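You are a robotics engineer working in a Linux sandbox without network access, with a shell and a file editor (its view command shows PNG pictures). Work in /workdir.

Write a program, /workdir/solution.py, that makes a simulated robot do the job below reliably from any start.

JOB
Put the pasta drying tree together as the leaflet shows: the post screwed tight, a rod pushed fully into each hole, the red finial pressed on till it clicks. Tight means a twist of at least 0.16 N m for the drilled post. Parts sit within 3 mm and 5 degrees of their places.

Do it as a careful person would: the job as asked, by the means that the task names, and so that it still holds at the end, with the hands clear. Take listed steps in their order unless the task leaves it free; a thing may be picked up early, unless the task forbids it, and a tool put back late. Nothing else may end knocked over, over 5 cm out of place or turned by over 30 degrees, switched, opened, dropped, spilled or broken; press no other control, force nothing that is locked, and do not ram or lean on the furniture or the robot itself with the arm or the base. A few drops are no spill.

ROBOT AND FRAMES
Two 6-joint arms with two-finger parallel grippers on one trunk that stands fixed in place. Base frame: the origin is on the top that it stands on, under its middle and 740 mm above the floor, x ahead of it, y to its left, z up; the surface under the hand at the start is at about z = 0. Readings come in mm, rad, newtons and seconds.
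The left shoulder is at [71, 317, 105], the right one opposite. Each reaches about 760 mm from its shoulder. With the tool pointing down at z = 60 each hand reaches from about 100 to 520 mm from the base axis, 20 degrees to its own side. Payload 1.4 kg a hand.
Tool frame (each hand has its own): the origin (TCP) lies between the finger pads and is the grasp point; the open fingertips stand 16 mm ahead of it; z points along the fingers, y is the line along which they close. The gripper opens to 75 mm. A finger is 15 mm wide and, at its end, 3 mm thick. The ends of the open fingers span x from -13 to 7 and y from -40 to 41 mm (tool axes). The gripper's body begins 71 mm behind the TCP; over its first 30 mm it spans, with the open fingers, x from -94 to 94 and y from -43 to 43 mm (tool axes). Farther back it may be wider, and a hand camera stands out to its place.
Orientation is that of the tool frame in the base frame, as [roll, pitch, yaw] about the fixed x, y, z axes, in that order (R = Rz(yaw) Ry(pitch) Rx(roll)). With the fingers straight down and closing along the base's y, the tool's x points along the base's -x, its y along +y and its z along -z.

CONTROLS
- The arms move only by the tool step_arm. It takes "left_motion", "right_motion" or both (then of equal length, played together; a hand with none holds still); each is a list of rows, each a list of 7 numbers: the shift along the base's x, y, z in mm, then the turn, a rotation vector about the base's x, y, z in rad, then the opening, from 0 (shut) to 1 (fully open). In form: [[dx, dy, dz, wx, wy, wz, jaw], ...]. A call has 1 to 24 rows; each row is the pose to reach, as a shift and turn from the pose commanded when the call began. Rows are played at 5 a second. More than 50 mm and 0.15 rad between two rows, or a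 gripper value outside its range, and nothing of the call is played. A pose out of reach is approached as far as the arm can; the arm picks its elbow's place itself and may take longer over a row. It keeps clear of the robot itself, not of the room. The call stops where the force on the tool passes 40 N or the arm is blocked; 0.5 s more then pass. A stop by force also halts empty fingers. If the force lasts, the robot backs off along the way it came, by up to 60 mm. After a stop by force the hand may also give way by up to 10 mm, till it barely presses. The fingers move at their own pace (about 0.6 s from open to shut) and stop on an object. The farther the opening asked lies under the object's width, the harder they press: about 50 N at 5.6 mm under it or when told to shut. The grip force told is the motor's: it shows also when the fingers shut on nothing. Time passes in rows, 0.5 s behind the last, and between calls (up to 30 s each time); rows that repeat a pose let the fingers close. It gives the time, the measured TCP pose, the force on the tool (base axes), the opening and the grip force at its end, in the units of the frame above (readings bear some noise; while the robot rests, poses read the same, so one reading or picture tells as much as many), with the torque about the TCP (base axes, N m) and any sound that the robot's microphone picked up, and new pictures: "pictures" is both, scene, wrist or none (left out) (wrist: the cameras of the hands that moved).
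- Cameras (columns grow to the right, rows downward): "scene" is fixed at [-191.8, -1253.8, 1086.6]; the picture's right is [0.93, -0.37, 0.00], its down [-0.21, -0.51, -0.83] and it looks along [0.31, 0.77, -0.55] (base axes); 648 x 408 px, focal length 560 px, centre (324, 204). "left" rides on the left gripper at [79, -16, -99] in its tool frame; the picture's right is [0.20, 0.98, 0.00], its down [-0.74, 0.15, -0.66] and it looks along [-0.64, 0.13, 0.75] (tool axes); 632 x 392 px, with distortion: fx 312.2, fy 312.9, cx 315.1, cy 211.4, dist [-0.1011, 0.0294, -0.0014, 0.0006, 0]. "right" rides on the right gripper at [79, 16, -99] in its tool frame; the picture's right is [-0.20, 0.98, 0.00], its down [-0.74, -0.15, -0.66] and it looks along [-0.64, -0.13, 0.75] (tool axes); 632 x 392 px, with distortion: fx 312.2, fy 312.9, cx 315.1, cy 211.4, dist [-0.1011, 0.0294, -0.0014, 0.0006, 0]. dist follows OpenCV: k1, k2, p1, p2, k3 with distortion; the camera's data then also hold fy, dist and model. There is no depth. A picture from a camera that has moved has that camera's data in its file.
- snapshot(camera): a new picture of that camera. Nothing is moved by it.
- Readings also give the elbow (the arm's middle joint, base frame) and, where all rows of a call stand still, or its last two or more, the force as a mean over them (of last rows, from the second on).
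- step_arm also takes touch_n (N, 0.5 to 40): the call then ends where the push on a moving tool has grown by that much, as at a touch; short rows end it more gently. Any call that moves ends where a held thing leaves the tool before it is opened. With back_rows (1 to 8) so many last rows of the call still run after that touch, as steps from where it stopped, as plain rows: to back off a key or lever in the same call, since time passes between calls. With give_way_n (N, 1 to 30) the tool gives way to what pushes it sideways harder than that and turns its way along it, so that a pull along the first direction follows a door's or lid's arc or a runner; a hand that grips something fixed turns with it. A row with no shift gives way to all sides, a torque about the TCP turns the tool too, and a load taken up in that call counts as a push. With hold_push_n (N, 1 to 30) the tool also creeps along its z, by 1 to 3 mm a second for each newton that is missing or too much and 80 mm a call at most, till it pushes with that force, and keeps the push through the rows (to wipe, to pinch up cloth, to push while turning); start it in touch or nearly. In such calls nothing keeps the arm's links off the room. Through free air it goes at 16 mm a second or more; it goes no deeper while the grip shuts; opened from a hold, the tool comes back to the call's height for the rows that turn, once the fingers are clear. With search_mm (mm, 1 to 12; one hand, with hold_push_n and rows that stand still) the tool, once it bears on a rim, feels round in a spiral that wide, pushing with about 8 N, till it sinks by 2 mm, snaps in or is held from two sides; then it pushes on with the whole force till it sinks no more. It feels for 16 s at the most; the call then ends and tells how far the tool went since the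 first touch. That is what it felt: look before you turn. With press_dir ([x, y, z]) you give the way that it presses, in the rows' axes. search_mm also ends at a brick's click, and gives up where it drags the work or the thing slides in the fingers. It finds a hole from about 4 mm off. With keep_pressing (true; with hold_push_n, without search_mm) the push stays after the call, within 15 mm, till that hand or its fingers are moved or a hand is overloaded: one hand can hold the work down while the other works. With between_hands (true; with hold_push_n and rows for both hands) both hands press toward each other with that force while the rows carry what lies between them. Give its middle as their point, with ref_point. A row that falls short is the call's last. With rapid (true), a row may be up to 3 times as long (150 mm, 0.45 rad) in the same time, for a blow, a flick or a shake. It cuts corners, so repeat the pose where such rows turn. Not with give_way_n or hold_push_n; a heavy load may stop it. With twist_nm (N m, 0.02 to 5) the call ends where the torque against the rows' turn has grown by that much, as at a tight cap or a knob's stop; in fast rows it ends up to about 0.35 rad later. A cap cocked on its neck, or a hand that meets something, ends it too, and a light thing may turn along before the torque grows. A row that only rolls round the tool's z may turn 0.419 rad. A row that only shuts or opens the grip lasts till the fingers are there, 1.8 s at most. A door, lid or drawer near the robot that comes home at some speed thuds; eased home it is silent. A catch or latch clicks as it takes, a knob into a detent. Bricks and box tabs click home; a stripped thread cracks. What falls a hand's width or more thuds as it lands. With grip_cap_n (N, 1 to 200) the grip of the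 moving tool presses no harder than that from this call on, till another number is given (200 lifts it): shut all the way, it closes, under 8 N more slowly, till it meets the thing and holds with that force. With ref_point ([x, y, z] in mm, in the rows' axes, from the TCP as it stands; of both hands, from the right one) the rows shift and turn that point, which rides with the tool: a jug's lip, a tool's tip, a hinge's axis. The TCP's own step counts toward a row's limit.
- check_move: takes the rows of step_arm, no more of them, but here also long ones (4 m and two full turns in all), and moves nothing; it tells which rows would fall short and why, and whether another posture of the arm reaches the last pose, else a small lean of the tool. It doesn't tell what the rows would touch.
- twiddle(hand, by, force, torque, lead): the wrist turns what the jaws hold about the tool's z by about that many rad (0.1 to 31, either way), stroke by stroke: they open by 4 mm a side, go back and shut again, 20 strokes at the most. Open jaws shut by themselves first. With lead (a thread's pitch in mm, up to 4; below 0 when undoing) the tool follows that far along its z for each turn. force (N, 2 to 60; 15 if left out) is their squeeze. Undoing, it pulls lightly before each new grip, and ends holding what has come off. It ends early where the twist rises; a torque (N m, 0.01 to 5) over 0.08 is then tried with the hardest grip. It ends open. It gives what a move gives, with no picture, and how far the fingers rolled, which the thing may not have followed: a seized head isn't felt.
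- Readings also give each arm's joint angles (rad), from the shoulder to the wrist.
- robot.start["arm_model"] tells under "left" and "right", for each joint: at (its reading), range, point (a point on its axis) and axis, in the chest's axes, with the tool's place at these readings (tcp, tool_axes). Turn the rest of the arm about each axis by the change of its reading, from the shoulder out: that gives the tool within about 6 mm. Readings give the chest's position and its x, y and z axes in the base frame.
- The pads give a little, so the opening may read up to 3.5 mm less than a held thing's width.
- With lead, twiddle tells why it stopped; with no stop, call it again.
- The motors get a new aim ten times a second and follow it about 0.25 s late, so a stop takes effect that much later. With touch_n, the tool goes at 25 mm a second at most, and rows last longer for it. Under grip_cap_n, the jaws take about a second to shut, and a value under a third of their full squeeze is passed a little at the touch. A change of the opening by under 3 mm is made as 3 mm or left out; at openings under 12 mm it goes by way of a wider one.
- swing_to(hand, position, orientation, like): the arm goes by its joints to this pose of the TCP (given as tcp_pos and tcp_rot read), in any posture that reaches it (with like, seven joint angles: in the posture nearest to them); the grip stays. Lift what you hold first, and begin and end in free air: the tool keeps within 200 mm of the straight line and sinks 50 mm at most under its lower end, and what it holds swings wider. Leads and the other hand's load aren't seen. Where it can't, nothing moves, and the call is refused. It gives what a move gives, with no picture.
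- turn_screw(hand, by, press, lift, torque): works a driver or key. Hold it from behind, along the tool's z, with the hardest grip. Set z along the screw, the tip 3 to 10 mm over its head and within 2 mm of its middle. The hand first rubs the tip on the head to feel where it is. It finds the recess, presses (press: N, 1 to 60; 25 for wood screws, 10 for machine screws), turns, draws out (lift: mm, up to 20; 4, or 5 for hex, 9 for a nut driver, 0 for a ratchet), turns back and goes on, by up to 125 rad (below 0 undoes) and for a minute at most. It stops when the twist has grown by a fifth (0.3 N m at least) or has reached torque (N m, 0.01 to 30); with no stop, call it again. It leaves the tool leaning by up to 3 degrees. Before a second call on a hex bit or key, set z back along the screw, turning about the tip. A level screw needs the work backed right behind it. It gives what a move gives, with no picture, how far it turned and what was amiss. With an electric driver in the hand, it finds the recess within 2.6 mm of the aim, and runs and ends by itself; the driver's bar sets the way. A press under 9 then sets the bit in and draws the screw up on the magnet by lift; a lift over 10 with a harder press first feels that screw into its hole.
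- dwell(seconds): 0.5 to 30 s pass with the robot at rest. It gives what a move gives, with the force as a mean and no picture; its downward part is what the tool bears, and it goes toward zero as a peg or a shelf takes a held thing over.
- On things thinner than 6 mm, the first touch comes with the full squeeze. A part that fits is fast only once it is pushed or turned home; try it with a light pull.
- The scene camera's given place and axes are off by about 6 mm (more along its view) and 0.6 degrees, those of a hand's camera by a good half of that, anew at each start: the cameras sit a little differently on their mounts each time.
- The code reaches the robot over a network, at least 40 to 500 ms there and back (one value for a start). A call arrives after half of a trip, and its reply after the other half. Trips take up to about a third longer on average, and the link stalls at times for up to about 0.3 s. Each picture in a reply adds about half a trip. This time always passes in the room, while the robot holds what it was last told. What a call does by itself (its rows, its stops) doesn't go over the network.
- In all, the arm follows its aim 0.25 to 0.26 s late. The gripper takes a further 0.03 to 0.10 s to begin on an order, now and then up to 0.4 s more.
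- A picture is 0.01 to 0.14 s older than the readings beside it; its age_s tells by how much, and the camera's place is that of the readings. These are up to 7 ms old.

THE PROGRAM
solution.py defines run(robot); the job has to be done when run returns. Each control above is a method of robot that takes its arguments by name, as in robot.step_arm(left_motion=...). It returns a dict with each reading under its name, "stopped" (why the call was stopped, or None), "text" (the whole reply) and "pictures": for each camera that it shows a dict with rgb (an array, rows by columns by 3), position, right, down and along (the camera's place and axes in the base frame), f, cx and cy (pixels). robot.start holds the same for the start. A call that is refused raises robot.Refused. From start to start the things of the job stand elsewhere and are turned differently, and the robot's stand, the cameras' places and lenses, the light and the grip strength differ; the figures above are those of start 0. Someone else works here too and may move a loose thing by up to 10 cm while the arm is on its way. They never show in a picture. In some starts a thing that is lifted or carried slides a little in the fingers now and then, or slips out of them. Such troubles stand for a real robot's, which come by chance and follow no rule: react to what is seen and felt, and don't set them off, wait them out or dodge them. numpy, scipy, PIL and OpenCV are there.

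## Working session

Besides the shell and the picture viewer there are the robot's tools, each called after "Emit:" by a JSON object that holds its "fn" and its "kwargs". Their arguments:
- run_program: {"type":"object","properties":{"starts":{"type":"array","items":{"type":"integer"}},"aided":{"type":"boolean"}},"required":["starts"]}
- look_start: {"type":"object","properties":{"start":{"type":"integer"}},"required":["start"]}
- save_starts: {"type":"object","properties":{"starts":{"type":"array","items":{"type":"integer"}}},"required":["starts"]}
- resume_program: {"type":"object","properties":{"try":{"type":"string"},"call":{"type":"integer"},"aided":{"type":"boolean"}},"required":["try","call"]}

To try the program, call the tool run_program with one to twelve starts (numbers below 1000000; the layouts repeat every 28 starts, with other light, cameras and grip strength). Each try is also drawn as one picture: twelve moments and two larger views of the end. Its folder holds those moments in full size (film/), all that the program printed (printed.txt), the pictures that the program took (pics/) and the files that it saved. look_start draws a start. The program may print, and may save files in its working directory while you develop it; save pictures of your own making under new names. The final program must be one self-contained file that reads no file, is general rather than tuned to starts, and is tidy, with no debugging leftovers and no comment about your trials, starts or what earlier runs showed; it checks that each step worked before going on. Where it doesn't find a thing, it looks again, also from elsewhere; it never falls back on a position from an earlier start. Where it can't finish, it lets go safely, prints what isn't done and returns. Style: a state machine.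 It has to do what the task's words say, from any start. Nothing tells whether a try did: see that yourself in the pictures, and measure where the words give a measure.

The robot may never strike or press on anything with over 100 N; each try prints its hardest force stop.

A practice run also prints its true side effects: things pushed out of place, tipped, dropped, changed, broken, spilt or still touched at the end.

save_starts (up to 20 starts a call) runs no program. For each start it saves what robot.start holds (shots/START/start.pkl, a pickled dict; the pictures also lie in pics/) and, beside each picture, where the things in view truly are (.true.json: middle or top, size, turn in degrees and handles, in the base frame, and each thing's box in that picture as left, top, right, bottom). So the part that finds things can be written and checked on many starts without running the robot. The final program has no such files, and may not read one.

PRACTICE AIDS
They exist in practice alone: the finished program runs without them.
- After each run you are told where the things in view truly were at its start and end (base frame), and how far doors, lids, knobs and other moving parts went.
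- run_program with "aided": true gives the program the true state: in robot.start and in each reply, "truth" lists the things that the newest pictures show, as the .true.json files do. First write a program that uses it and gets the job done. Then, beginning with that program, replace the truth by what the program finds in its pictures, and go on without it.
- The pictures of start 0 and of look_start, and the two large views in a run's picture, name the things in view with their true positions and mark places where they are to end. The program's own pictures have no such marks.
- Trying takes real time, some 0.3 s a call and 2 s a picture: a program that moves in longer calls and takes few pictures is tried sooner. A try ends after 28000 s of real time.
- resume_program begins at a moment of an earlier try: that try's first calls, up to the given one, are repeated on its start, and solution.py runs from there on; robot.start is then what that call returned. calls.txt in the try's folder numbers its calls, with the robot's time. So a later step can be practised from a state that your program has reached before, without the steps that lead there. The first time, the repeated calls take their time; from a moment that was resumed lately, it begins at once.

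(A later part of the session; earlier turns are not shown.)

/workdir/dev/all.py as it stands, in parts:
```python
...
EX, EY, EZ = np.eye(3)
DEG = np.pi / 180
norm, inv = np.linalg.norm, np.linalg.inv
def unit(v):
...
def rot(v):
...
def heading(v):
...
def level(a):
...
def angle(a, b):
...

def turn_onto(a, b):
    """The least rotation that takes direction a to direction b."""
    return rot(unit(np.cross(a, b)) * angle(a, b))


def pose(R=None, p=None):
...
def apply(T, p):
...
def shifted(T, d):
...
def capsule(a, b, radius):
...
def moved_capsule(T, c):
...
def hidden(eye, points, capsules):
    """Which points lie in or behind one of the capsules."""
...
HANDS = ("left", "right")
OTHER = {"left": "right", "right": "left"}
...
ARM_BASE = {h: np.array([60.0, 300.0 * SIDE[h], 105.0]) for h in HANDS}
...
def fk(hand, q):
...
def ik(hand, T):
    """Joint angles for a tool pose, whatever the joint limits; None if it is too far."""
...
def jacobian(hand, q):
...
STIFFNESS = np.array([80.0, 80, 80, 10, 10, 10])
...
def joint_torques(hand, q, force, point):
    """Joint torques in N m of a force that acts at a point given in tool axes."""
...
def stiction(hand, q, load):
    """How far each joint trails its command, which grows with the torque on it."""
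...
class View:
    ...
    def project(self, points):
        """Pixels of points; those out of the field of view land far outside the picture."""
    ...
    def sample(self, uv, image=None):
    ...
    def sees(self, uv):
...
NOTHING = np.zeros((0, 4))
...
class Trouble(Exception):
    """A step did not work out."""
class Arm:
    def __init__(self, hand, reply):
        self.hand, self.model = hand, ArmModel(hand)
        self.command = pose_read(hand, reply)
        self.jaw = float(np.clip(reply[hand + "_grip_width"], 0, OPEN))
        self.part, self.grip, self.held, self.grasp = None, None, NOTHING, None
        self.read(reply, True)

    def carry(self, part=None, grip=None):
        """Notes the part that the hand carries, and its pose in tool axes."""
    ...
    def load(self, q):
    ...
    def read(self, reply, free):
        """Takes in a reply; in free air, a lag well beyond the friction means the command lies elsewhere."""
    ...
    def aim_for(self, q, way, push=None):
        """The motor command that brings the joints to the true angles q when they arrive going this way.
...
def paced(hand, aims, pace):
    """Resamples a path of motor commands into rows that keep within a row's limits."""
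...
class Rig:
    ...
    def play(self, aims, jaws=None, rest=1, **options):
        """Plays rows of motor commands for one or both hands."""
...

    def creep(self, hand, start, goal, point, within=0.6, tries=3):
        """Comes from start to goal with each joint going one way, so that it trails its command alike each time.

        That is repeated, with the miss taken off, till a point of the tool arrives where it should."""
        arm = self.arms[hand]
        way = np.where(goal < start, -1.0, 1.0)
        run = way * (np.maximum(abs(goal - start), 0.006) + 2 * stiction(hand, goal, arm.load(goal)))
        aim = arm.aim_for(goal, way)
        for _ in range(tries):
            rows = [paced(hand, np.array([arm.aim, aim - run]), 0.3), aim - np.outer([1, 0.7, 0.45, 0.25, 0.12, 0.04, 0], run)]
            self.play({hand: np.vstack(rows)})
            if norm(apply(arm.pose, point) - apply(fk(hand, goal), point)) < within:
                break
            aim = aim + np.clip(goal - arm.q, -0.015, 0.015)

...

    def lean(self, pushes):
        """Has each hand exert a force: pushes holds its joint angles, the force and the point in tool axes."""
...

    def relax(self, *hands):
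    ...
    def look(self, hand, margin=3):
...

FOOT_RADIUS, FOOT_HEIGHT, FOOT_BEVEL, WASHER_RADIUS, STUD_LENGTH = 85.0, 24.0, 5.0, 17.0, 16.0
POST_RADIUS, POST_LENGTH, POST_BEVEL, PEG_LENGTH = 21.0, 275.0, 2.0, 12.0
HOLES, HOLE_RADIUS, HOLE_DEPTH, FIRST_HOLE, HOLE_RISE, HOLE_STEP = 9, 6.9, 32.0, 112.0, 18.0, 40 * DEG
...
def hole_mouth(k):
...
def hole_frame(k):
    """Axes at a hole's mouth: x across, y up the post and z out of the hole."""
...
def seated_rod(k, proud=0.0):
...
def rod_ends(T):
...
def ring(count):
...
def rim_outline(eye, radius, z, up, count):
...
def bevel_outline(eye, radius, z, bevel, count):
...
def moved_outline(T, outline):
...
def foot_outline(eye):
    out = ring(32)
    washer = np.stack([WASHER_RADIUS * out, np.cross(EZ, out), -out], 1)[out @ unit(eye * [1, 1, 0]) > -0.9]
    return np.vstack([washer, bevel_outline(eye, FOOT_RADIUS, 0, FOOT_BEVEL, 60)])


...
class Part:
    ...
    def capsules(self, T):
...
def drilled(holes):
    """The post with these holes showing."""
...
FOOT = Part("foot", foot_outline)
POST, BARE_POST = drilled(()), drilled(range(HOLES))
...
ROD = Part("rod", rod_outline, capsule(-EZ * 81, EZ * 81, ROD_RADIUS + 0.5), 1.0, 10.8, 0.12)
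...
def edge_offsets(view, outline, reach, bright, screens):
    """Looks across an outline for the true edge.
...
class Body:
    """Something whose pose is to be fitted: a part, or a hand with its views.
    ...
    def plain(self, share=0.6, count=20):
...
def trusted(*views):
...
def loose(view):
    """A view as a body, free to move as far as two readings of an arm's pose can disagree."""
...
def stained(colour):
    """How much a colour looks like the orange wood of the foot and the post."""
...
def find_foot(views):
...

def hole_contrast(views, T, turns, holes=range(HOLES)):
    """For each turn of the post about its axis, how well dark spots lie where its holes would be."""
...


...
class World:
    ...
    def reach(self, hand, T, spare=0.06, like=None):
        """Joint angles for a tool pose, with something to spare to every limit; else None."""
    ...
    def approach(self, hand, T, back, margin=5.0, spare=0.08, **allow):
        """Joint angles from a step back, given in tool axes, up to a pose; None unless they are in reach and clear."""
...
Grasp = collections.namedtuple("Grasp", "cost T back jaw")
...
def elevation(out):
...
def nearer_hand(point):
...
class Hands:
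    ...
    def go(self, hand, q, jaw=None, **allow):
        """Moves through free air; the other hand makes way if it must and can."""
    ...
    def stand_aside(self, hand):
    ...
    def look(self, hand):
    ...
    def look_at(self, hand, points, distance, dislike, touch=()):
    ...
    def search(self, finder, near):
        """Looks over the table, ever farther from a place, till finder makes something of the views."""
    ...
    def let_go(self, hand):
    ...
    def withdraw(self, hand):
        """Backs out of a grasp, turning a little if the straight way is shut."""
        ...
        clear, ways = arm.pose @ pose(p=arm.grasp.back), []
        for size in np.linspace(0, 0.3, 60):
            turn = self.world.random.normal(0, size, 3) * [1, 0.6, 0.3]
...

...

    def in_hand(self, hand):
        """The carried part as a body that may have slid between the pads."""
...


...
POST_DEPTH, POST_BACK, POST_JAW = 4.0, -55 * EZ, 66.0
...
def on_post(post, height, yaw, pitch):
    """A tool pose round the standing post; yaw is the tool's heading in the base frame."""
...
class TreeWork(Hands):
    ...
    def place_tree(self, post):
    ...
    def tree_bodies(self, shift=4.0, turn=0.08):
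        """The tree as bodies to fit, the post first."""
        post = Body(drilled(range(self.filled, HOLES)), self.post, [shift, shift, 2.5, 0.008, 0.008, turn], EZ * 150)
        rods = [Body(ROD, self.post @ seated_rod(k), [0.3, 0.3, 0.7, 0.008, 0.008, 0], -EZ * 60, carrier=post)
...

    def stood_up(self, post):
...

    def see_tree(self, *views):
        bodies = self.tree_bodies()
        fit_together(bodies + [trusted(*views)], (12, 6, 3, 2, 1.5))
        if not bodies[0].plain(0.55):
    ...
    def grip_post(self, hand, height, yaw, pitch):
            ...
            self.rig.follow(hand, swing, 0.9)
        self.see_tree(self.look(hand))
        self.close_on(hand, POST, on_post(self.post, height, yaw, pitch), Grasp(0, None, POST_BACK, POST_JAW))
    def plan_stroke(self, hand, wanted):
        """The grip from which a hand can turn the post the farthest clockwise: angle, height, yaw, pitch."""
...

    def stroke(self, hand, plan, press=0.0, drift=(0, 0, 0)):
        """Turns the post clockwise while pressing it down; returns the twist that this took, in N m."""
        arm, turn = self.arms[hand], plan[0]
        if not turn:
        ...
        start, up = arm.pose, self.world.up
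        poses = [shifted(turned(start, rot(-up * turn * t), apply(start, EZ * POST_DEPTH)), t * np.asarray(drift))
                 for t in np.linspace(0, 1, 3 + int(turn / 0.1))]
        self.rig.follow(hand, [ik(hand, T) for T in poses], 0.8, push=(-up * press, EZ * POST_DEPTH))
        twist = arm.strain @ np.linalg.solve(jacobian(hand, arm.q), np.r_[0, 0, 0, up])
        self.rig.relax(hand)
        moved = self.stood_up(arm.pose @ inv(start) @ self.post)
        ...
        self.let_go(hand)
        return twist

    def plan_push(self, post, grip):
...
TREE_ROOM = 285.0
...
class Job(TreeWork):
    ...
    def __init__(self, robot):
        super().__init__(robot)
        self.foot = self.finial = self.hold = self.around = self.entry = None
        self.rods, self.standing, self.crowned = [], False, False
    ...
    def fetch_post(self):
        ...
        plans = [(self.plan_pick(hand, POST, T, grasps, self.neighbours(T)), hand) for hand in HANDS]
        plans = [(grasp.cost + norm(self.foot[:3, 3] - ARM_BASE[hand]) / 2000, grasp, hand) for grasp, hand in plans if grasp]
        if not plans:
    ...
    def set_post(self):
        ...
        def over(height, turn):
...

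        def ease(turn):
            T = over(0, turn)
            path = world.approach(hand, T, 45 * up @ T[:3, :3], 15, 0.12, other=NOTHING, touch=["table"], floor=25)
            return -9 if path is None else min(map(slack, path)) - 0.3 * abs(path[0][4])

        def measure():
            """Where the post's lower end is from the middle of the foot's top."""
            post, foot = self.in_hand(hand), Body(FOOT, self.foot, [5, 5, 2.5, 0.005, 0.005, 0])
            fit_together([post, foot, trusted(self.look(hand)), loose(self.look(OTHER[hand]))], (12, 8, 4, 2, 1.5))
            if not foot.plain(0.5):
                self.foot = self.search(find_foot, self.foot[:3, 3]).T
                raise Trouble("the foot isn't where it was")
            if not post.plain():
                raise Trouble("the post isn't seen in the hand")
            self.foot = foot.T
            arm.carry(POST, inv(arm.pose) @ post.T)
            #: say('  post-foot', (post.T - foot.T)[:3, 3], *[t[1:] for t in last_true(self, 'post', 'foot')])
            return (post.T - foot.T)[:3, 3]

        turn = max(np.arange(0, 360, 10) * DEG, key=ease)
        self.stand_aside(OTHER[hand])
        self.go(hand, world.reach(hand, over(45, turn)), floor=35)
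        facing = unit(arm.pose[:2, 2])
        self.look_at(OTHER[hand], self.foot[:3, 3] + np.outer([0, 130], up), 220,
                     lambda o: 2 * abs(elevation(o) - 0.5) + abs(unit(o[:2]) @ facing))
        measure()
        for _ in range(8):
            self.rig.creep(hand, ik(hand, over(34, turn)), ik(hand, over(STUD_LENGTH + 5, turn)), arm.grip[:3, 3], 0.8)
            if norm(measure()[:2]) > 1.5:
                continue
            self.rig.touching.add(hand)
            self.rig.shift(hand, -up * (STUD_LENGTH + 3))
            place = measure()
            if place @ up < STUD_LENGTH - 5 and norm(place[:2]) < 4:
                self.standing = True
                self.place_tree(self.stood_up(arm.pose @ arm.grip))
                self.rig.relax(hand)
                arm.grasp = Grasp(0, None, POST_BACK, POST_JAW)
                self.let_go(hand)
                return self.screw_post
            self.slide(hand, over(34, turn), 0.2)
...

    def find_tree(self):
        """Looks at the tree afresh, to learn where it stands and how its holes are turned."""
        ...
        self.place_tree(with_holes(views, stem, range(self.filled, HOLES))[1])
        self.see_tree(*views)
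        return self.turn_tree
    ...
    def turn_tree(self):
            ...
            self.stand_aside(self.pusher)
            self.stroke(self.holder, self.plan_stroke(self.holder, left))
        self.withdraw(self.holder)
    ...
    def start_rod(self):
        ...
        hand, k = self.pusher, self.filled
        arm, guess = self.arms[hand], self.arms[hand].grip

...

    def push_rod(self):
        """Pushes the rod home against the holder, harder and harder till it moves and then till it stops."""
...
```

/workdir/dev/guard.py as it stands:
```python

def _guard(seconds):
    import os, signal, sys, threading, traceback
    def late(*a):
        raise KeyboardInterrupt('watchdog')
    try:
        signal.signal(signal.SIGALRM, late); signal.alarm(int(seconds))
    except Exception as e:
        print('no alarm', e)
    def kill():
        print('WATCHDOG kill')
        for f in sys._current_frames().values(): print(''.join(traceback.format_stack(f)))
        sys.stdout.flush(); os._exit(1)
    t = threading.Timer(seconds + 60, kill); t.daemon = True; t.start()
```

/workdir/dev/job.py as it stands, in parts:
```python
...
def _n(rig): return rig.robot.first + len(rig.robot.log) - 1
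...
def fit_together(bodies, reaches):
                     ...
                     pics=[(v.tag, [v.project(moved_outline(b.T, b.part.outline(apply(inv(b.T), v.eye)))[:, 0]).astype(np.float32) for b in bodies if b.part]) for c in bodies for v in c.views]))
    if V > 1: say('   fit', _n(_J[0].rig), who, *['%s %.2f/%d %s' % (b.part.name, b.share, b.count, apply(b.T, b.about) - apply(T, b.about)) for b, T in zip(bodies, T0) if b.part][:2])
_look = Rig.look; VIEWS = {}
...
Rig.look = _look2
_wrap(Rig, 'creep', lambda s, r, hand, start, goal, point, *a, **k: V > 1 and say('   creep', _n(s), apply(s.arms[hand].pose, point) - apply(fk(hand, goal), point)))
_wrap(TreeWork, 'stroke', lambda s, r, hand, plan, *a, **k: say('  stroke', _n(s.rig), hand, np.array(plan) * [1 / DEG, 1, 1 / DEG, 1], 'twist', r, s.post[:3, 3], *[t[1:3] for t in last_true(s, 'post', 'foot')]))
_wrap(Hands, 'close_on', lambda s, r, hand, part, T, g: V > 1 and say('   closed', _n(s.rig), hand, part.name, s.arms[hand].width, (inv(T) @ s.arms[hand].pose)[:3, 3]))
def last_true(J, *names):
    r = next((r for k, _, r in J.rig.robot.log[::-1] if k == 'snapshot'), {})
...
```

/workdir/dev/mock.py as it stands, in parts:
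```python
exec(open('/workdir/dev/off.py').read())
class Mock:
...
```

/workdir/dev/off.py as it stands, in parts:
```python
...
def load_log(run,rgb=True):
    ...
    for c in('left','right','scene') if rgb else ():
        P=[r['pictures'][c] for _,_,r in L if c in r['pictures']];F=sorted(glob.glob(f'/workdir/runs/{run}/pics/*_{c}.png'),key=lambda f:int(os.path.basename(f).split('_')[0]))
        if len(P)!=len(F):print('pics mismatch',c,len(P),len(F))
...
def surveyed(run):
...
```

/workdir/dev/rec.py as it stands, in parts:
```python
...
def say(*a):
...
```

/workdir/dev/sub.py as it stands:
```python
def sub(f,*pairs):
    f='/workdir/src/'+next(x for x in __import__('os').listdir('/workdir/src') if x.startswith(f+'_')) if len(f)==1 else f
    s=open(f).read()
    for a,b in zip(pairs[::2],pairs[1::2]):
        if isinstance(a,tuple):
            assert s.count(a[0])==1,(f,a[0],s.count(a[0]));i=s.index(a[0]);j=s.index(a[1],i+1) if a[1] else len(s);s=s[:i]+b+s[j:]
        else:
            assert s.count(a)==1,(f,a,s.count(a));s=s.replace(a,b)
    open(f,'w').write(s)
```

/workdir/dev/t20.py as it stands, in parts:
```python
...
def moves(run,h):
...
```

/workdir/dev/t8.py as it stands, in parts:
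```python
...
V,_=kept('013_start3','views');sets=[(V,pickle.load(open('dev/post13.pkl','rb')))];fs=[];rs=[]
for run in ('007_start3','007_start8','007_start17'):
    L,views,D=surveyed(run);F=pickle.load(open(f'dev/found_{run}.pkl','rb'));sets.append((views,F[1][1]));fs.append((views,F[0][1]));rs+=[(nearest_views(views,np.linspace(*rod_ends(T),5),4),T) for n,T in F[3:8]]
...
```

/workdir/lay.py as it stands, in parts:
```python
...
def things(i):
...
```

```bash
cd /workdir; cat > /tmp/a.py <<'E'
__name__='x'
exec(open('dev/t20.py').read())
h='right';M=moves('026_start3',h);q0=ik(h,M[4][1][-1])
f=lambda x:' '.join('%5.1f'%v for v in x*1000)
for i,Cs,q,tau in M[3:25]+M[-32:-24]+M[-16:-8]:
    a=ik(h,Cs[-1]);print(i,'cmd',f(a-q0),'| lag',f(a-q),'| tau/K',f(-tau/STIFFNESS))
print(f(ik(h,Cs[-1])-ik(h,Cs[0])))
E
python3 /tmp/a.py
```

```text
4 cmd  -0.6  -0.4   0.7  -0.3   0.6   0.0 | lag   1.3  17.0 -16.4  -7.0 -11.6  13.3 | tau/K  -4.5  11.1  -2.7  35.5 -53.2  -5.1
5 cmd   0.0   0.0   0.0   0.0   0.0   0.0 | lag   1.8  17.4 -17.0  -6.7 -12.2  13.3 | tau/K  -2.8   5.2  -3.8  15.9 -36.9  -3.8
6 cmd   0.6   0.4  -0.7   0.3  -0.6  -0.0 | lag   2.3  17.7 -17.5  -6.5 -12.6  13.3 | tau/K  -4.8  13.3  -2.0  40.9 -56.2 -10.0
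7 cmd   1.1   0.7  -1.3   0.6  -1.1  -0.0 | lag   2.8  18.2 -18.2  -6.4 -13.2  13.3 | tau/K  -4.2  14.9  -0.5  46.6 -53.2 -10.3
8 cmd   1.7   1.1  -2.0   0.9  -1.7  -0.0 | lag   2.0  17.4 -13.2  -9.7 -12.8  12.9 | tau/K  -6.2   9.0  -5.4  27.0 -60.6  -6.3
9 cmd   2.2   1.5  -2.7   1.2  -2.2  -0.0 | lag   2.6  17.7 -12.9  -9.4 -13.4  12.9 | tau/K   0.1  11.4  -1.8  35.5 -45.7  -6.7
10 cmd   2.8   1.8  -3.3   1.5  -2.8  -0.0 | lag   3.0  18.2 -13.4  -9.3 -13.8  12.9 | tau/K  -7.6  14.1  -0.6  42.5 -59.0 -11.7
11 cmd   3.3   2.2  -4.0   1.8  -3.3  -0.1 | lag   3.6  18.6 -14.1  -9.0 -14.4  12.9 | tau/K  -1.3  16.2   1.9  52.5 -42.4 -11.0
12 cmd   3.9   2.6  -4.7   2.1  -3.9  -0.1 | lag   4.0  18.9 -14.6  -8.8 -14.8  12.9 | tau/K -12.7  12.9  -3.8  40.7 -76.2  -8.4
13 cmd   4.5   3.0  -5.3   2.4  -4.5  -0.1 | lag   2.7  16.1 -15.1  -8.4 -13.6  12.9 | tau/K  -7.7  17.8  -0.1  53.9 -67.7 -14.4
14 cmd   5.0   3.3  -6.0   2.8  -5.0  -0.1 | lag   3.2  16.5 -16.0  -8.0 -14.0  12.9 | tau/K  -1.9   8.2  -5.9  24.1 -54.5  -9.4
15 cmd   5.6   3.7  -6.7   3.1  -5.6  -0.1 | lag   3.8  17.1 -16.6  -7.9 -14.6  12.9 | tau/K   7.7  10.0  -2.3  30.4 -27.2  -9.1
16 cmd   6.1   4.1  -7.4   3.4  -6.1  -0.1 | lag   4.2  17.4 -17.1  -7.7 -15.0  12.9 | tau/K  -4.4  11.0  -2.4  34.9 -51.2  -7.3
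17 cmd   6.7   4.4  -8.0   3.7  -6.7  -0.1 | lag   4.8  17.8 -17.8  -7.4 -15.6  12.9 | tau/K  -1.3  13.0  -0.6  40.2 -43.4  -8.7
18 cmd   7.2   4.8  -8.7   4.0  -7.2  -0.1 | lag   4.0  17.8 -16.6  -8.2 -14.9  12.9 | tau/K  -3.1   6.4  -4.6  20.3 -44.3  -2.4
19 cmd   7.8   5.2  -9.4   4.3  -7.8  -0.1 | lag   4.6  18.3 -17.2  -8.1 -15.4  12.9 | tau/K  -1.7   2.8  -8.9   7.9 -49.2  -1.5
20 cmd   8.3   5.6 -10.1   4.6  -8.3  -0.1 | lag   5.0  18.6 -17.7  -7.8 -15.9  12.9 | tau/K   2.1  11.6   0.7  35.0 -29.8 -10.2
21 cmd   8.9   5.9 -10.7   4.9  -8.9  -0.2 | lag   5.6  19.0 -18.4  -7.5 -16.4  12.9 | tau/K   0.9   9.8  -3.6  32.2 -44.9  -5.8
22 cmd   9.4   6.3 -11.4   5.2  -9.4  -0.2 | lag   4.5  15.9 -14.7  -7.7 -16.3  12.9 | tau/K  -6.0  -5.7 -13.0 -12.2 -49.5  10.8
23 cmd  10.0   6.7 -12.1   5.5 -10.0  -0.2 | lag   4.7  16.0 -15.5  -7.0 -15.5  13.0 | tau/K   0.8   3.4  -7.4   8.9 -40.2  -5.5
24 cmd  20.9  14.2 -25.8  11.8 -20.9  -0.4 | lag  -3.2  11.7 -14.9  -4.9  -5.5  12.4 | tau/K -11.5  15.2  -1.1  46.5 -62.4 -11.6
25 cmd  20.5  14.7 -26.7  12.2 -20.5  -0.4 | lag  -3.5  12.3 -15.6  -4.8  -5.3  13.4 | tau/K -15.9   9.7  -3.8  29.1 -66.0  -5.8
74 cmd  15.8  16.9 -22.1   5.4 -15.8  -0.3 | lag   3.8  21.9 -21.7 -22.2 -15.8  15.9 | tau/K   0.5   8.1  -0.9  21.4 -28.6  -8.8
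75 cmd  23.7  16.0 -36.9  21.1 -23.7  -0.4 | lag   3.2  20.5 -23.5 -14.4 -15.1  15.5 | tau/K  -6.4   1.8  -9.8   5.3 -59.6   0.4
76 cmd  24.4  20.0 -32.7  13.0 -24.4  -0.4 | lag   3.7  24.3 -19.4 -21.4 -15.7  15.5 | tau/K  -4.1  12.8   2.1  38.3 -38.5  -9.5
77 cmd  24.2  23.6 -44.7  21.4 -24.2  -0.4 | lag   2.0  24.2 -21.4 -14.7 -13.4  15.9 | tau/K  -8.3   9.2  -5.0  28.0 -62.0  -3.9
78 cmd  22.5  12.6 -31.8  19.5 -22.5  -0.4 | lag   1.7  15.1 -17.2 -16.7 -13.6  15.9 | tau/K   0.1   1.5  -0.2   4.8  -8.7  -1.5
79 cmd  21.2  12.2 -27.1  15.2 -21.2  -0.4 | lag   0.7  14.6 -20.9 -20.3 -12.7  16.1 | tau/K  -0.1   8.3   0.5  21.6 -22.6 -10.0
80 cmd  23.3  12.2 -26.6  14.6 -23.3  -0.4 | lag   2.4  15.0 -19.4 -21.2 -14.4  16.1 | tau/K  -1.5   4.1  -4.6  10.0 -35.1  -5.8
81 cmd  21.2  15.7 -29.9  14.4 -21.2  -0.4 | lag   0.6  18.7 -22.4 -21.9 -12.7  16.1 | tau/K  -2.0   5.8  -5.1  12.9 -41.1  -9.9
90 cmd  26.6  14.0 -30.2  16.5 -26.6  -0.5 | lag   2.6  15.2 -20.1 -18.9 -14.6  16.3 | tau/K  -2.9  11.6   0.7  31.7 -35.2 -11.0
91 cmd  16.3   6.9 -24.0  17.3 -16.3  -0.3 | lag   1.4  11.4 -16.7 -16.9 -12.9  16.1 | tau/K   3.1   3.1  -0.8   9.7  -8.2  -2.6
92 cmd  22.9  13.3 -33.2  20.1 -22.9  -0.4 | lag   1.7  18.2 -24.2 -14.4 -13.7  16.4 | tau/K   0.7   3.2  -6.8   8.3 -38.1  -1.8
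93 cmd  20.8  19.2 -26.2   7.2 -20.8  -0.4 | lag   3.3  23.6 -17.0 -25.8 -15.3  15.8 | tau/K  -0.3   8.6   1.0  21.9 -20.7 -16.1
94 cmd  19.7   8.8 -27.3  18.8 -19.7  -0.3 | lag   2.4  15.7 -19.6 -16.0 -14.4  16.3 | tau/K  -0.1  -0.3  -5.1  -0.4 -24.2   1.3
95 cmd  21.7  11.4 -21.9  10.7 -21.7  -0.4 | lag   0.9  16.0 -19.6 -21.3 -12.9  15.2 | tau/K  -8.6  17.0  -5.7  49.0 -87.8 -10.0
96 cmd  21.3  12.1 -12.4   0.5 -21.3  -0.4 | lag   2.3  17.6 -17.2 -24.1 -14.3  15.2 | tau/K   4.9   2.4  -1.7   1.7  -6.3  -7.5
97 cmd  24.9  16.0 -26.3  10.6 -24.9  -0.4 | lag   4.3  20.4 -25.2 -15.0 -16.3  15.9 | tau/K  -2.2   5.1  -5.8  13.0 -43.1  -6.3
 33.0  23.1 -15.5  -7.2 -33.0  -0.6
```

```bash
cd /workdir; cat > dev/pf.py <<'E'
"""pf.py RUN n [n...] [x2]: draws the fits made at these call numbers -> /tmp/pf.png"""
exec(open('/workdir/dev/off.py').read())
run=sys.argv[1];L=load_log(run);F,VW=pickle.load(open(f'/workdir/runs/{run}/fits.pkl','rb'));ims=[];sc=2 if 'x2' in sys.argv else 1
for n in [int(a) for a in sys.argv[2:] if a.isdigit()]:
    for f in [f for f in F if f['n']==n][-1:]:
        for tag,uvs in f['pics']:
            im=cv2.resize(L[tag][2]['pictures'][VW[tag][0]]['rgb'][...,::-1],None,fx=sc,fy=sc,interpolation=cv2.INTER_CUBIC)
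            for U,col in zip([] if 'raw' in sys.argv else uvs,[(0,255,0),(255,0,255),(255,255,0),(0,255,255),(255,0,0)]*4):
                for u in U:cv2.circle(im,tuple(np.round(((u+.5)*sc-.5)*16).astype(int)),10,col,-1,cv2.LINE_AA,4)
            cv2.putText(im,f"{n} {VW[tag][0]} {f['who']}",(5,15),0,.5,(255,255,255),1);ims.append(im)
k=1 if sc==2 or len(ims)==1 else 2
while len(ims)%k:ims.append(ims[0]*0)
cv2.imwrite('/tmp/pf.png',np.vstack([np.hstack(ims[i:i+k]) for i in range(0,len(ims),k)]))
E
python3 dev/pf.py 025_start3 90 120
```

```text
(no output)
```

View /tmp/pf.png

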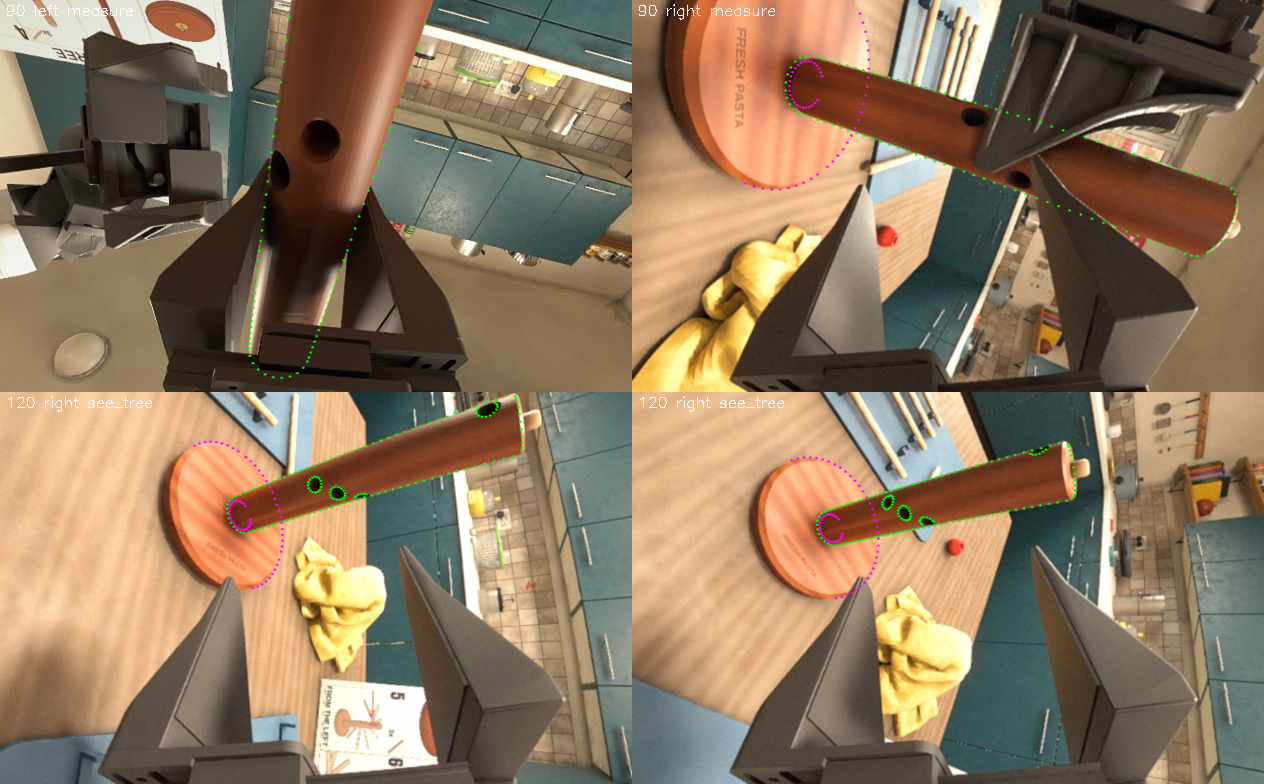

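```bash
cd /workdir; python3 - <<'E'
exec(open('dev/sub.py').read())
sub('a','def turn_onto(a, b):','''def across(v, axis):
    return v - axis * (v @ axis)


def turn_onto(a, b):''')
sub('c',('    def creep(self','    def lean('),'''    def creep(self, hand, T, out, point):
        """Comes in to a pose with each joint going one way, so that it trails its command alike each time.

        That is repeated, with the miss taken off, till a point of the tool arrives on its line."""
        arm, goal = self.arms[hand], ik(hand, T)
        run = goal - ik(hand, shifted(T, 6 * out))
        way = np.where(run < 0, -1.0, 1.0)
        run = way * (np.maximum(abs(run), 0.008) + 2.2 * stiction(hand, goal, arm.load(goal)))
        for _ in range(3):
            aim = arm.aim_for(goal, way) + arm.bias
            rows = [paced(hand, np.array([arm.aim, aim - run]), 0.4), aim - np.outer([1, 0.7, 0.45, 0.25, 0.1, 0], run)]
            self.play({hand: np.vstack(rows)})
            arm.bias = np.clip(arm.bias + 0.6 * (goal - arm.q), -0.02, 0.02)
            if norm(across(apply(arm.pose, point) - apply(T, point), out)) < 1.0:
                break

    def press(self, hand, step, forces, point):
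        """Moves on by a short step, with the command as far ahead as it is now, and then adds each force in turn."""
        arm = self.arms[hand]
        aims = [arm.aim, arm.aim + ik(hand, shifted(arm.pose, step)) - arm.q]
        aims += [aims[1] + joint_torques(hand, arm.q, force, point) / STIFFNESS for force in forces]
        legs = [np.linspace(a, b, 4)[[1, 2, 3, 3]] for a, b in zip(aims, aims[1:]) if abs(b - a).max() > 1e-4]
        self.play({hand: np.vstack(legs)})

''',
'''        self.read(reply, True)

    def carry''','''        self.bias = np.zeros(6)
        self.read(reply, True)

    def carry''')
sub('g','''    def in_hand(self''','''    def enter(self, hand, measure, sunk):
        """Pecks at a seat till the carried part has sunk that far into it; returns what measure told last, and the depth.

        measure() tells the tool pose that puts the part on the seat's mouth, the way out, and the part's end in tool axes."""
        arm = self.arms[hand]
        arm.bias = np.zeros(6)

        def offset():
            mouth, out, end = told = measure()
            off = apply(arm.pose, end) - apply(mouth, end)
            #: say('  off', _n(self.rig), across(off, out), 'depth', -off @ out)
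            return told, across(off, out), -off @ out

        mouth, out, end = measure()
        for _ in range(10):
            self.rig.creep(hand, shifted(mouth, 4 * out), out, end)
            (mouth, out, end), aside, depth = offset()
            if norm(aside) > 1.8:
                continue
            self.rig.touching.add(hand)
            arm.grasp = Grasp(0, None, 25 * out @ arm.pose[:3, :3], arm.width + 25)
            self.rig.press(hand, out * (depth - 4) - aside / 2, [-2.5 * out], end)
            for drag in (2.0, 3.0, None):
                told, aside, depth = offset()
                if depth > sunk and norm(aside) < 2.5:
                    return told, depth
                if drag is None or norm(aside) > 5:
                    break
                self.rig.press(hand, np.zeros(3), [-unit(aside) * drag, np.zeros(3)], end)
            self.withdraw(hand)
        raise Trouble(f"the {arm.part.name} doesn't find its seat")

    def in_hand(self''',
'np.linspace(0, 0.3, 60)','np.linspace(0, 0.4, 80)')
sub('e','''bevel_outline(eye, FOOT_RADIUS, 0, FOOT_BEVEL, 60)])''','''bevel_outline(eye, FOOT_RADIUS, 0, FOOT_BEVEL, 60),
                      rim_outline(eye, FOOT_RADIUS, -FOOT_HEIGHT, -1, 40)])''',
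'def hole_contrast(','''def foot_grain(view, T, screens):
    """The fine pattern of the foot's top face, by radius and degree; 0 where it is hidden."""
    points = T[:3, 3] + np.multiply.outer(np.arange(30, 76), ring(360))
    uv = view.project(points)
    seen = view.sees(uv) & ~hidden(view.eye, points, view.screens + screens) & (stained(view.sample(uv)) > 0.1)
    light = np.log(view.sample(uv).sum(-1) + 30)
    fine, coarse = (ndimage.gaussian_filter(light, size, mode=("nearest", "wrap")) for size in (1, 3))
    return np.clip(fine - coarse, -0.03, 0.03) * ndimage.minimum_filter(seen, 13, mode=("nearest", "wrap"))


def grain_turn(before, after):
    """How far the foot has turned clockwise between two pictures of its grain."""
    turns = np.arange(-20, 150)
    pairs = ((before, np.roll(after, turn, 1)) for turn in turns)
    alike = [(a * b).sum() / np.sqrt((a[b != 0] ** 2).sum() * (b[a != 0] ** 2).sum() + 0.01) for a, b in pairs]
    #: say('  grain', turns[np.argmax(alike)], max(alike), alike[20], (before != 0).mean())
    return turns[np.argmax(alike)] * DEG


def hole_contrast(''')
sub('h','drilled(range(self.filled, HOLES)), self.post','drilled(range(self.filled, HOLES)) if self.tight else POST, self.post',
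'''    def see_tree(self, *views):
        bodies = self.tree_bodies()
        fit_together(bodies + [trusted(*views)], (12, 6, 3, 2, 1.5))''','''    def see_tree(self, *cameras):
        bodies = self.tree_bodies()
        fit_together(bodies + list(cameras), (12, 6, 3, 2, 1.5))''',
'self.see_tree(self.look(hand))','self.see_tree(trusted(self.look(hand)))',
('    def stroke(self','        arm, turn ='),'''    def stroke(self, hand, plan, press, drift):
        """Turns the post clockwise while pressing it down and drawing it aside by drift."""
''',
"        twist = arm.strain @ np.linalg.solve(jacobian(hand, arm.q), np.r_[0, 0, 0, up])\n","",
"        return twist\n","",
"t * np.asarray(drift)","t * drift")
sub('i',
'norm(self.foot[:3, 3] - ARM_BASE[hand]) / 2000','abs(norm(self.foot[:3, 3] - ARM_BASE[hand]) - 430) / 150',
('        def ease(turn):','    def find_tree'),'''        def ease(turn):
            T = over(0, turn)
            paths = [world.approach(hand, T, back, 10, 0.1, held=NOTHING, other=NOTHING, floor=25)
                     for back in (45 * up @ T[:3, :3], POST_BACK)]
            return sum(-9 if path is None else min(map(slack, path)) - 0.3 * abs(path[0][4]) for path in paths)

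        def measure():
            post, foot = self.in_hand(hand), Body(FOOT, self.foot, [5, 5, 2.5, 0.005, 0.005, 0])
            fit_together([post, foot, trusted(self.look(hand)), loose(self.look(OTHER[hand]))], (12, 8, 4, 2, 1.5))
            if not foot.plain(0.5):
                self.foot = self.search(find_foot, self.foot[:3, 3]).T
                raise Trouble("the foot isn't where it was")
            if not post.plain():
                raise Trouble("the post isn't seen in the hand")
            #: V > 1 and say('  true', *[t[1:] for t in last_true(self, 'post', 'foot')])
            grip = inv(arm.pose) @ post.T
            self.post = pose(self.stood_up(post.T)[:3, :3], foot.T[:3, 3] + up * THREAD_LENGTH)
            return shifted(self.post, up * (STUD_LENGTH - THREAD_LENGTH)) @ inv(grip), up, grip[:3, 3]

        self.stand_aside(OTHER[hand])
        self.go(hand, world.reach(hand, over(40, max(np.arange(0, 360, 10) * DEG, key=ease))), floor=35)
        facing = unit(arm.pose[:2, 2])
        self.look_at(OTHER[hand], np.vstack([apply(self.foot, 70 * ring(6)), self.foot[:3, 3] + 130 * up]), 230,
                     lambda o: 2 * abs(elevation(o) - 0.5) + abs(unit(o[:2]) @ facing))
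        self.enter(hand, measure, 4.5)
        self.standing = True
        self.place_tree(self.post)
        self.rig.relax(hand)
        arm.grasp = Grasp(0, None, POST_BACK, POST_JAW)
        self.let_go(hand)
        self.holder = nearer_hand(self.post[:3, 3])
        self.pusher = OTHER[self.holder]
        away = across(self.post[:3, 3] - ARM_BASE[self.holder], up)
        self.site = self.post[:3, 3] + unit(away) * max(TREE_ROOM - norm(away), 0)
        return self.screw_post

    def homeward(self, most):
        way = across(self.site - self.post[:3, 3], self.world.up)
        return unit(way) * min(norm(way), most)

    def screw_post(self):
        """Turns the post till it sits on the foot and drags the foot round, which takes more than the twist asked for."""
        hand = max(HANDS, key=lambda h: self.plan_stroke(h, 3)[0])
        watcher, world = OTHER[hand], self.world
        self.withdraw(watcher)
        turn, height, yaw, pitch = self.plan_stroke(hand, 3)
        poses = [on_post(self.post, height, yaw - t, pitch) for t in np.linspace(-0.3, turn, 8)]
        world.things["sweep"] = [moved_capsule(T, capsule([-44, 0, -166], [x, 0, -100], 45)) for T in poses for x in (-60, 65)]
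        side = level(heading(ARM_BASE[watcher] - self.post[:3, 3]))
        try:
            view = self.look_at(watcher, apply(self.post, FOOT_RADIUS * ring(8)), 250,
                                lambda o: 2 * abs(elevation(o) - 0.7) + 0.2 * angle(o, side), ["post"])
        finally:
            del world.things["sweep"]
        grain, dragged = None, 0
        for _ in range(30):
            post, foot = self.see_tree(trusted(view))
            before, grain = grain, foot_grain(view, foot.T, POST.capsules(post.T))
            seated = (post.T - foot.T)[:3, 3] @ world.up < 2.5
            #: say('  gap', (post.T - foot.T)[:3, 3] @ world.up, *[t[1:3] for t in last_true(self, 'post', 'foot')])
            dragged = dragged + 1 if before is not None and grain_turn(before, grain) > turn / 2 and seated else 0
            if dragged >= 2 and norm(self.homeward(20)) < 15:
                self.tight = True
                return self.find_tree
            plan = self.plan_stroke(hand, 3)
            self.stroke(hand, plan, 8, self.homeward(25 if dragged else 3))
            turn, view = plan[0], self.look(watcher)
        raise Trouble("the post doesn't get tight")

''',
'self.see_tree(*views)','self.see_tree(trusted(*views))',
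'self.plan_stroke(self.holder, left))','self.plan_stroke(self.holder, left), 0, self.homeward(5))',
'self.foot = self.finial =','self.foot = self.site = self.finial =',
('        arm, guess = self.arms[hand]','    def push_rod'),'''        arm, grips = self.arms[hand], []
        ready = seated_rod(k, HOLE_DEPTH) @ pose(rot(EZ * self.around))

        def measure():
            rod, bodies = self.in_hand(hand), self.tree_bodies()
            fit_together([rod, trusted(self.look(hand)), loose(self.look(self.holder))] + bodies, (10, 6, 3, 2, 1.5, 1))
            if not (rod.plain() and bodies[0].plain(0.55)):
                raise Trouble("rod and hole aren't seen together")
            grips.append(inv(arm.pose) @ rod.T)
            #: V > 1 and say('   tip in tool', rod_ends(grips[-1])[0], 'hole', apply(bodies[0].T, hole_mouth(k)), heading((bodies[0].T @ hole_frame(k))[:3, 2]) / DEG)
            return bodies[0].T @ ready @ inv(grips[-1]), (bodies[0].T @ ready)[:3, 2], rod_ends(grips[-1])[0]

        self.go(hand, self.world.reach(hand, self.post @ ready @ pose(p=30 * EZ) @ inv(arm.grip), 0.02), floor=35)
        (aligned, out, _), depth = self.enter(hand, measure, 2.0)
        arm.carry(ROD, grips[-1])
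        self.entry = aligned, out, depth
        return self.push_rod

''')
sub('e','WASHER_RADIUS, STUD_LENGTH = 85.0, 24.0, 5.0, 17.0, 16.0','WASHER_RADIUS, STUD_LENGTH, THREAD_LENGTH = 85.0, 24.0, 5.0, 17.0, 16.0, 5.0')
sub('dev/job.py',"lambda s, r, hand, start, goal, point, *a, **k: V > 1 and say('   creep', _n(s), apply(s.arms[hand].pose, point) - apply(fk(hand, goal), point))","lambda s, r, hand, T, out, point: V > 1 and say('   creep', _n(s), apply(s.arms[hand].pose, point) - apply(T, point))",
("say('  stroke'","\n_wrap(Hands"),"V > 1 and say('  stroke', _n(s.rig), hand, np.array(plan) * [1 / DEG, 1, 1 / DEG, 1]))",
"    if V > 1: say('   fit'","    if V > 2 or min([b.share for b in bodies if b.part][:1]) < .75: say('   fit'")
E
cat > /tmp/b.py <<'E'
exec(open('dev/off.py').read())
for run in ('007_start3','007_start8','007_start17'):
    L,views,D=surveyed(run);f=find_foot(views);R=[]
    for v in views:
        O=moved_outline(f.T,rim_outline(apply(inv(f.T),v.eye),FOOT_RADIUS,-FOOT_HEIGHT,-1,40));p,n,off,w=edge_offsets(v,O,4,0,[])
        if len(p)>10:R.append((round(elevation(unit(v.eye-f.T[:3,3])),1),round(np.median(off*norm(p-v.eye,axis=1)/312),1)))
    print(f.share,np.array(sorted(R)).T)
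E
OMP_NUM_THREADS=1 python3 /tmp/b.py
```

```text
0.9636929460580913 [[ 0.6  0.6  0.6  0.6  0.7  0.8  1.   1.1]
 [-2.5  0.2  0.6  1.3 -2.6 -0.6 -1.7 -0.8]]
0.9343575418994413 [[ 0.8  1. ]
 [-0.8 -1.8]]
0.9219858156028369 [[ 0.6  0.6  0.6  0.7  0.8  1.1  1.2]
 [ 0.9  1.1  1.1 -2.4 -1.3 -0.9 -0.4]]
```

```bash
cd /workdir; python3 build.py dev/job.py 1800 'STOP=lambda J:J.filled>=2'
```

```text
(no output)
```

Emit:
{"fn": "run_program", "kwargs": {"starts": [3,8,12], "aided": true}}

```text
start 3: the program ran to its end; ended at 358 s after 188 calls; force stops 0; side effects: pt post is still touched; picture: runs/027_start3/film.png
truly, at the start (base frame, mm): pasta tree foot middle [363.0, 230.0, 20.0], turned 2.0 degrees; beech rod middle [311.0, 414.0, 24.0], turned 0.0 degrees; beech rod middle [451.0, 445.0, 14.0], turned 92.0 degrees; beech rod middle [311.0, 504.0, 24.0], turned 0.0 degrees; beech rod middle [311.0, 549.0, 24.0], turned 0.0 degrees; beech rod middle [311.0, 594.0, 24.0], turned 0.0 degrees; beech rod middle [323.0, -93.0, 24.0], turned 2.0 degrees; beech rod middle [324.0, -138.0, 24.0], turned 2.0 degrees; beech rod middle [326.0, -183.0, 24.0], turned 2.0 degrees; beech rod middle [327.0, -228.0, 24.0], turned 2.0 degrees; drilled post middle [364.0, -25.0, 35.0], turned -88.0 degrees; red finial middle [578.0, 444.0, 18.0], turned -135.0 degrees; right rod board middle [364.0, -121.0, 18.0], turned -88.0 degrees; yellow t-shirt middle [598.0, 199.0, 32.0], its own corners (two of the hem, then the upper outer ends) [[519.0, 195.0, 1.0], [591.0, 203.0, 1.0], [647.0, 101.0, 1.0], [543.0, 276.0, 1.0]], the middle of its top edge [682.0, 177.0, 5.0], 21% lying open; left rod board middle [351.0, 514.0, 12.0], turned -90.0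 degrees; pasta tree leaflet middle [665.0, -150.0, 133.0], turned -96.0 degrees
truly, at the end (base frame, mm): pasta tree foot middle [320.0, 275.0, 20.0], turned -116.0 degrees; beech rod middle [311.0, 414.0, 24.0], turned 0.0 degrees; beech rod middle [450.0, 445.0, 14.0], turned 92.0 degrees; beech rod middle [311.0, 504.0, 24.0], turned 0.0 degrees; beech rod middle [311.0, 549.0, 24.0], turned 0.0 degrees; beech rod middle [311.0, 594.0, 24.0], turned 0.0 degrees; beech rod middle [322.0, -93.0, 24.0], turned 2.0 degrees; beech rod middle [324.0, -138.0, 24.0], turned 2.0 degrees; beech rod middle [326.0, -183.0, 24.0], turned 2.0 degrees; beech rod middle [327.0, -227.0, 24.0], turned 2.0 degrees; drilled post middle [320.0, 275.0, 168.0], turned 160.0 degrees; red finial middle [578.0, 444.0, 18.0], turned -135.0 degrees; left rod board middle [351.0, 514.0, 12.0], turned -90.0 degrees; yellow t-shirt middle [598.0, 199.0, 32.0], its own corners (two of the hem, then the upper outer ends) [[519.0, 195.0, 1.0], [591.0, 203.0, 1.0], [647.0, 101.0, 1.0], [543.0, 276.0, 1.0]], the middle of its top edge [682.0, 177.0, 5.0], 21% lying open; right rod board middle [364.0, -120.0, 18.0], turned -88.0 degrees

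start 8: the program ran to its end; ended at 596 s after 256 calls; force stops 0; side effects: pt arm is still touched; picture: runs/027_start8/film.png
truly, at the start (base frame, mm): pasta tree foot middle [263.0, -108.0, 20.0], turned 64.0 degrees; beech rod middle [300.0, 156.0, 24.0], turned 0.0 degrees; beech rod middle [300.0, 201.0, 24.0], turned 0.0 degrees; beech rod middle [408.0, 215.0, 14.0], turned 87.0 degrees; beech rod middle [239.0, 267.0, 14.0], turned 21.0 degrees; beech rod middle [263.0, 356.0, 14.0], turned -19.0 degrees; beech rod middle [300.0, -346.0, 24.0], turned 0.0 degrees; beech rod middle [392.0, -387.0, 21.0], turned -175.0 degrees; beech rod middle [300.0, -436.0, 24.0], turned 0.0 degrees; beech rod middle [300.0, -481.0, 24.0], turned 0.0 degrees; drilled post middle [343.0, -279.0, 35.0], turned -90.0 degrees; left rod board middle [340.0, 255.0, 12.0], turned -90.0 degrees; right rod board middle [340.0, -375.0, 18.0], turned -90.0 degrees; pasta tree leaflet middle [633.0, -411.0, 133.0], turned -90.0 degrees; yellow t-shirt middle [548.0, -51.0, 32.0], its own corners (two of the hem, then the upper outer ends) [[469.0, -55.0, 1.0], [541.0, -47.0, 1.0], [597.0, -149.0, 1.0], [493.0, 26.0, 1.0]], the middle of its top edge [632.0, -73.0, 5.0], 21% lying open; t-shirt leaflet middle [229.0, -445.0, -123.0], turned -90.0 degrees
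truly, at the end (base frame, mm): pasta tree foot middle [252.0, -85.0, 20.0], turned -2.0 degrees; beech rod middle [300.0, 156.0, 24.0], turned 0.0 degrees; beech rod middle [300.0, 201.0, 24.0], turned 0.0 degrees; beech rod middle [408.0, 215.0, 14.0], turned 87.0 degrees; beech rod middle [239.0, 267.0, 14.0], turned 21.0 degrees; beech rod middle [263.0, 356.0, 14.0], turned -19.0 degrees; beech rod middle [474.0, -6.0, 183.0], turned -48.0 degrees; beech rod middle [392.0, -386.0, 21.0], turned -175.0 degrees; beech rod middle [300.0, -435.0, 24.0], turned 0.0 degrees; beech rod middle [300.0, -480.0, 24.0], turned 0.0 degrees; drilled post middle [252.0, -85.0, 168.0], turned -127.0 degrees; red finial middle [570.0, 189.0, 18.0], turned -45.0 degrees; yellow t-shirt middle [548.0, -51.0, 32.0], its own corners (two of the hem, then the upper outer ends) [[469.0, -55.0, 1.0], [541.0, -47.0, 1.0], [597.0, -149.0, 1.0], [493.0, 26.0, 1.0]], the middle of its top edge [632.0, -73.0, 5.0], 21% lying open; left rod board middle [340.0, 255.0, 12.0], turned -90.0 degrees; right rod board middle [340.0, -374.0, 18.0], turned -90.0 degrees; pasta tree leaflet middle [633.0, -411.0, 133.0], turned -90.0 degrees

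start 12: the program ran to its end; ended at 103 s after 62 calls; force stops 0; side effects: pt post is still touched; picture: runs/027_start12/film.png
truly, at the start (base frame, mm): pasta tree foot middle [250.0, 204.0, 20.0], turned 43.0 degrees; beech rod middle [313.0, 433.0, 24.0], turned 24.0 degrees; beech rod middle [295.0, 474.0, 24.0], turned 24.0 degrees; beech rod middle [276.0, 515.0, 24.0], turned 24.0 degrees; beech rod middle [257.0, 556.0, 24.0], turned 24.0 degrees; beech rod middle [239.0, 597.0, 24.0], turned 24.0 degrees; beech rod middle [254.0, -86.0, 24.0], turned -2.0 degrees; beech rod middle [252.0, -131.0, 24.0], turned -2.0 degrees; beech rod middle [250.0, -176.0, 24.0], turned -2.0 degrees; beech rod middle [249.0, -221.0, 24.0], turned -2.0 degrees; drilled post middle [299.0, -21.0, 35.0], turned -92.0 degrees; red finial middle [285.0, 665.0, 26.0], turned -153.0 degrees; yellow t-shirt middle [498.0, 199.0, 32.0], its own corners (two of the hem, then the upper outer ends) [[419.0, 195.0, 1.0], [491.0, 203.0, 1.0], [547.0, 101.0, 1.0], [443.0, 276.0, 1.0]], the middle of its top edge [582.0, 177.0, 5.0], 21% lying open; right rod board middle [292.0, -117.0, 18.0], turned -92.0 degrees; pasta tree leaflet middle [575.0, -134.0, 133.0], turned -90.0 degrees; left rod board middle [309.0, 540.0, 12.0], turned -66.0 degrees
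truly, at the end (base frame, mm): pasta tree foot middle [250.0, 204.0, 20.0], turned 43.0 degrees; beech rod middle [313.0, 433.0, 24.0], turned 24.0 degrees; beech rod middle [295.0, 474.0, 24.0], turned 24.0 degrees; beech rod middle [276.0, 515.0, 24.0], turned 24.0 degrees; beech rod middle [257.0, 556.0, 24.0], turned 24.0 degrees; beech rod middle [239.0, 597.0, 24.0], turned 24.0 degrees; beech rod middle [254.0, -86.0, 24.0], turned -2.0 degrees; drilled post middle [249.0, 204.0, 203.0], turned -21.0 degrees; red finial middle [285.0, 665.0, 26.0], turned -153.0 degrees; left rod board middle [309.0, 540.0, 12.0], turned -66.0 degrees; yellow t-shirt middle [498.0, 199.0, 32.0], its own corners (two of the hem, then the upper outer ends) [[419.0, 195.0, 1.0], [491.0, 203.0, 1.0], [547.0, 101.0, 1.0], [443.0, 276.0, 1.0]], the middle of its top edge [582.0, 177.0, 5.0], 21% lying open; right rod board middle [292.0, -117.0, 18.0], turned -92.0 degrees
```

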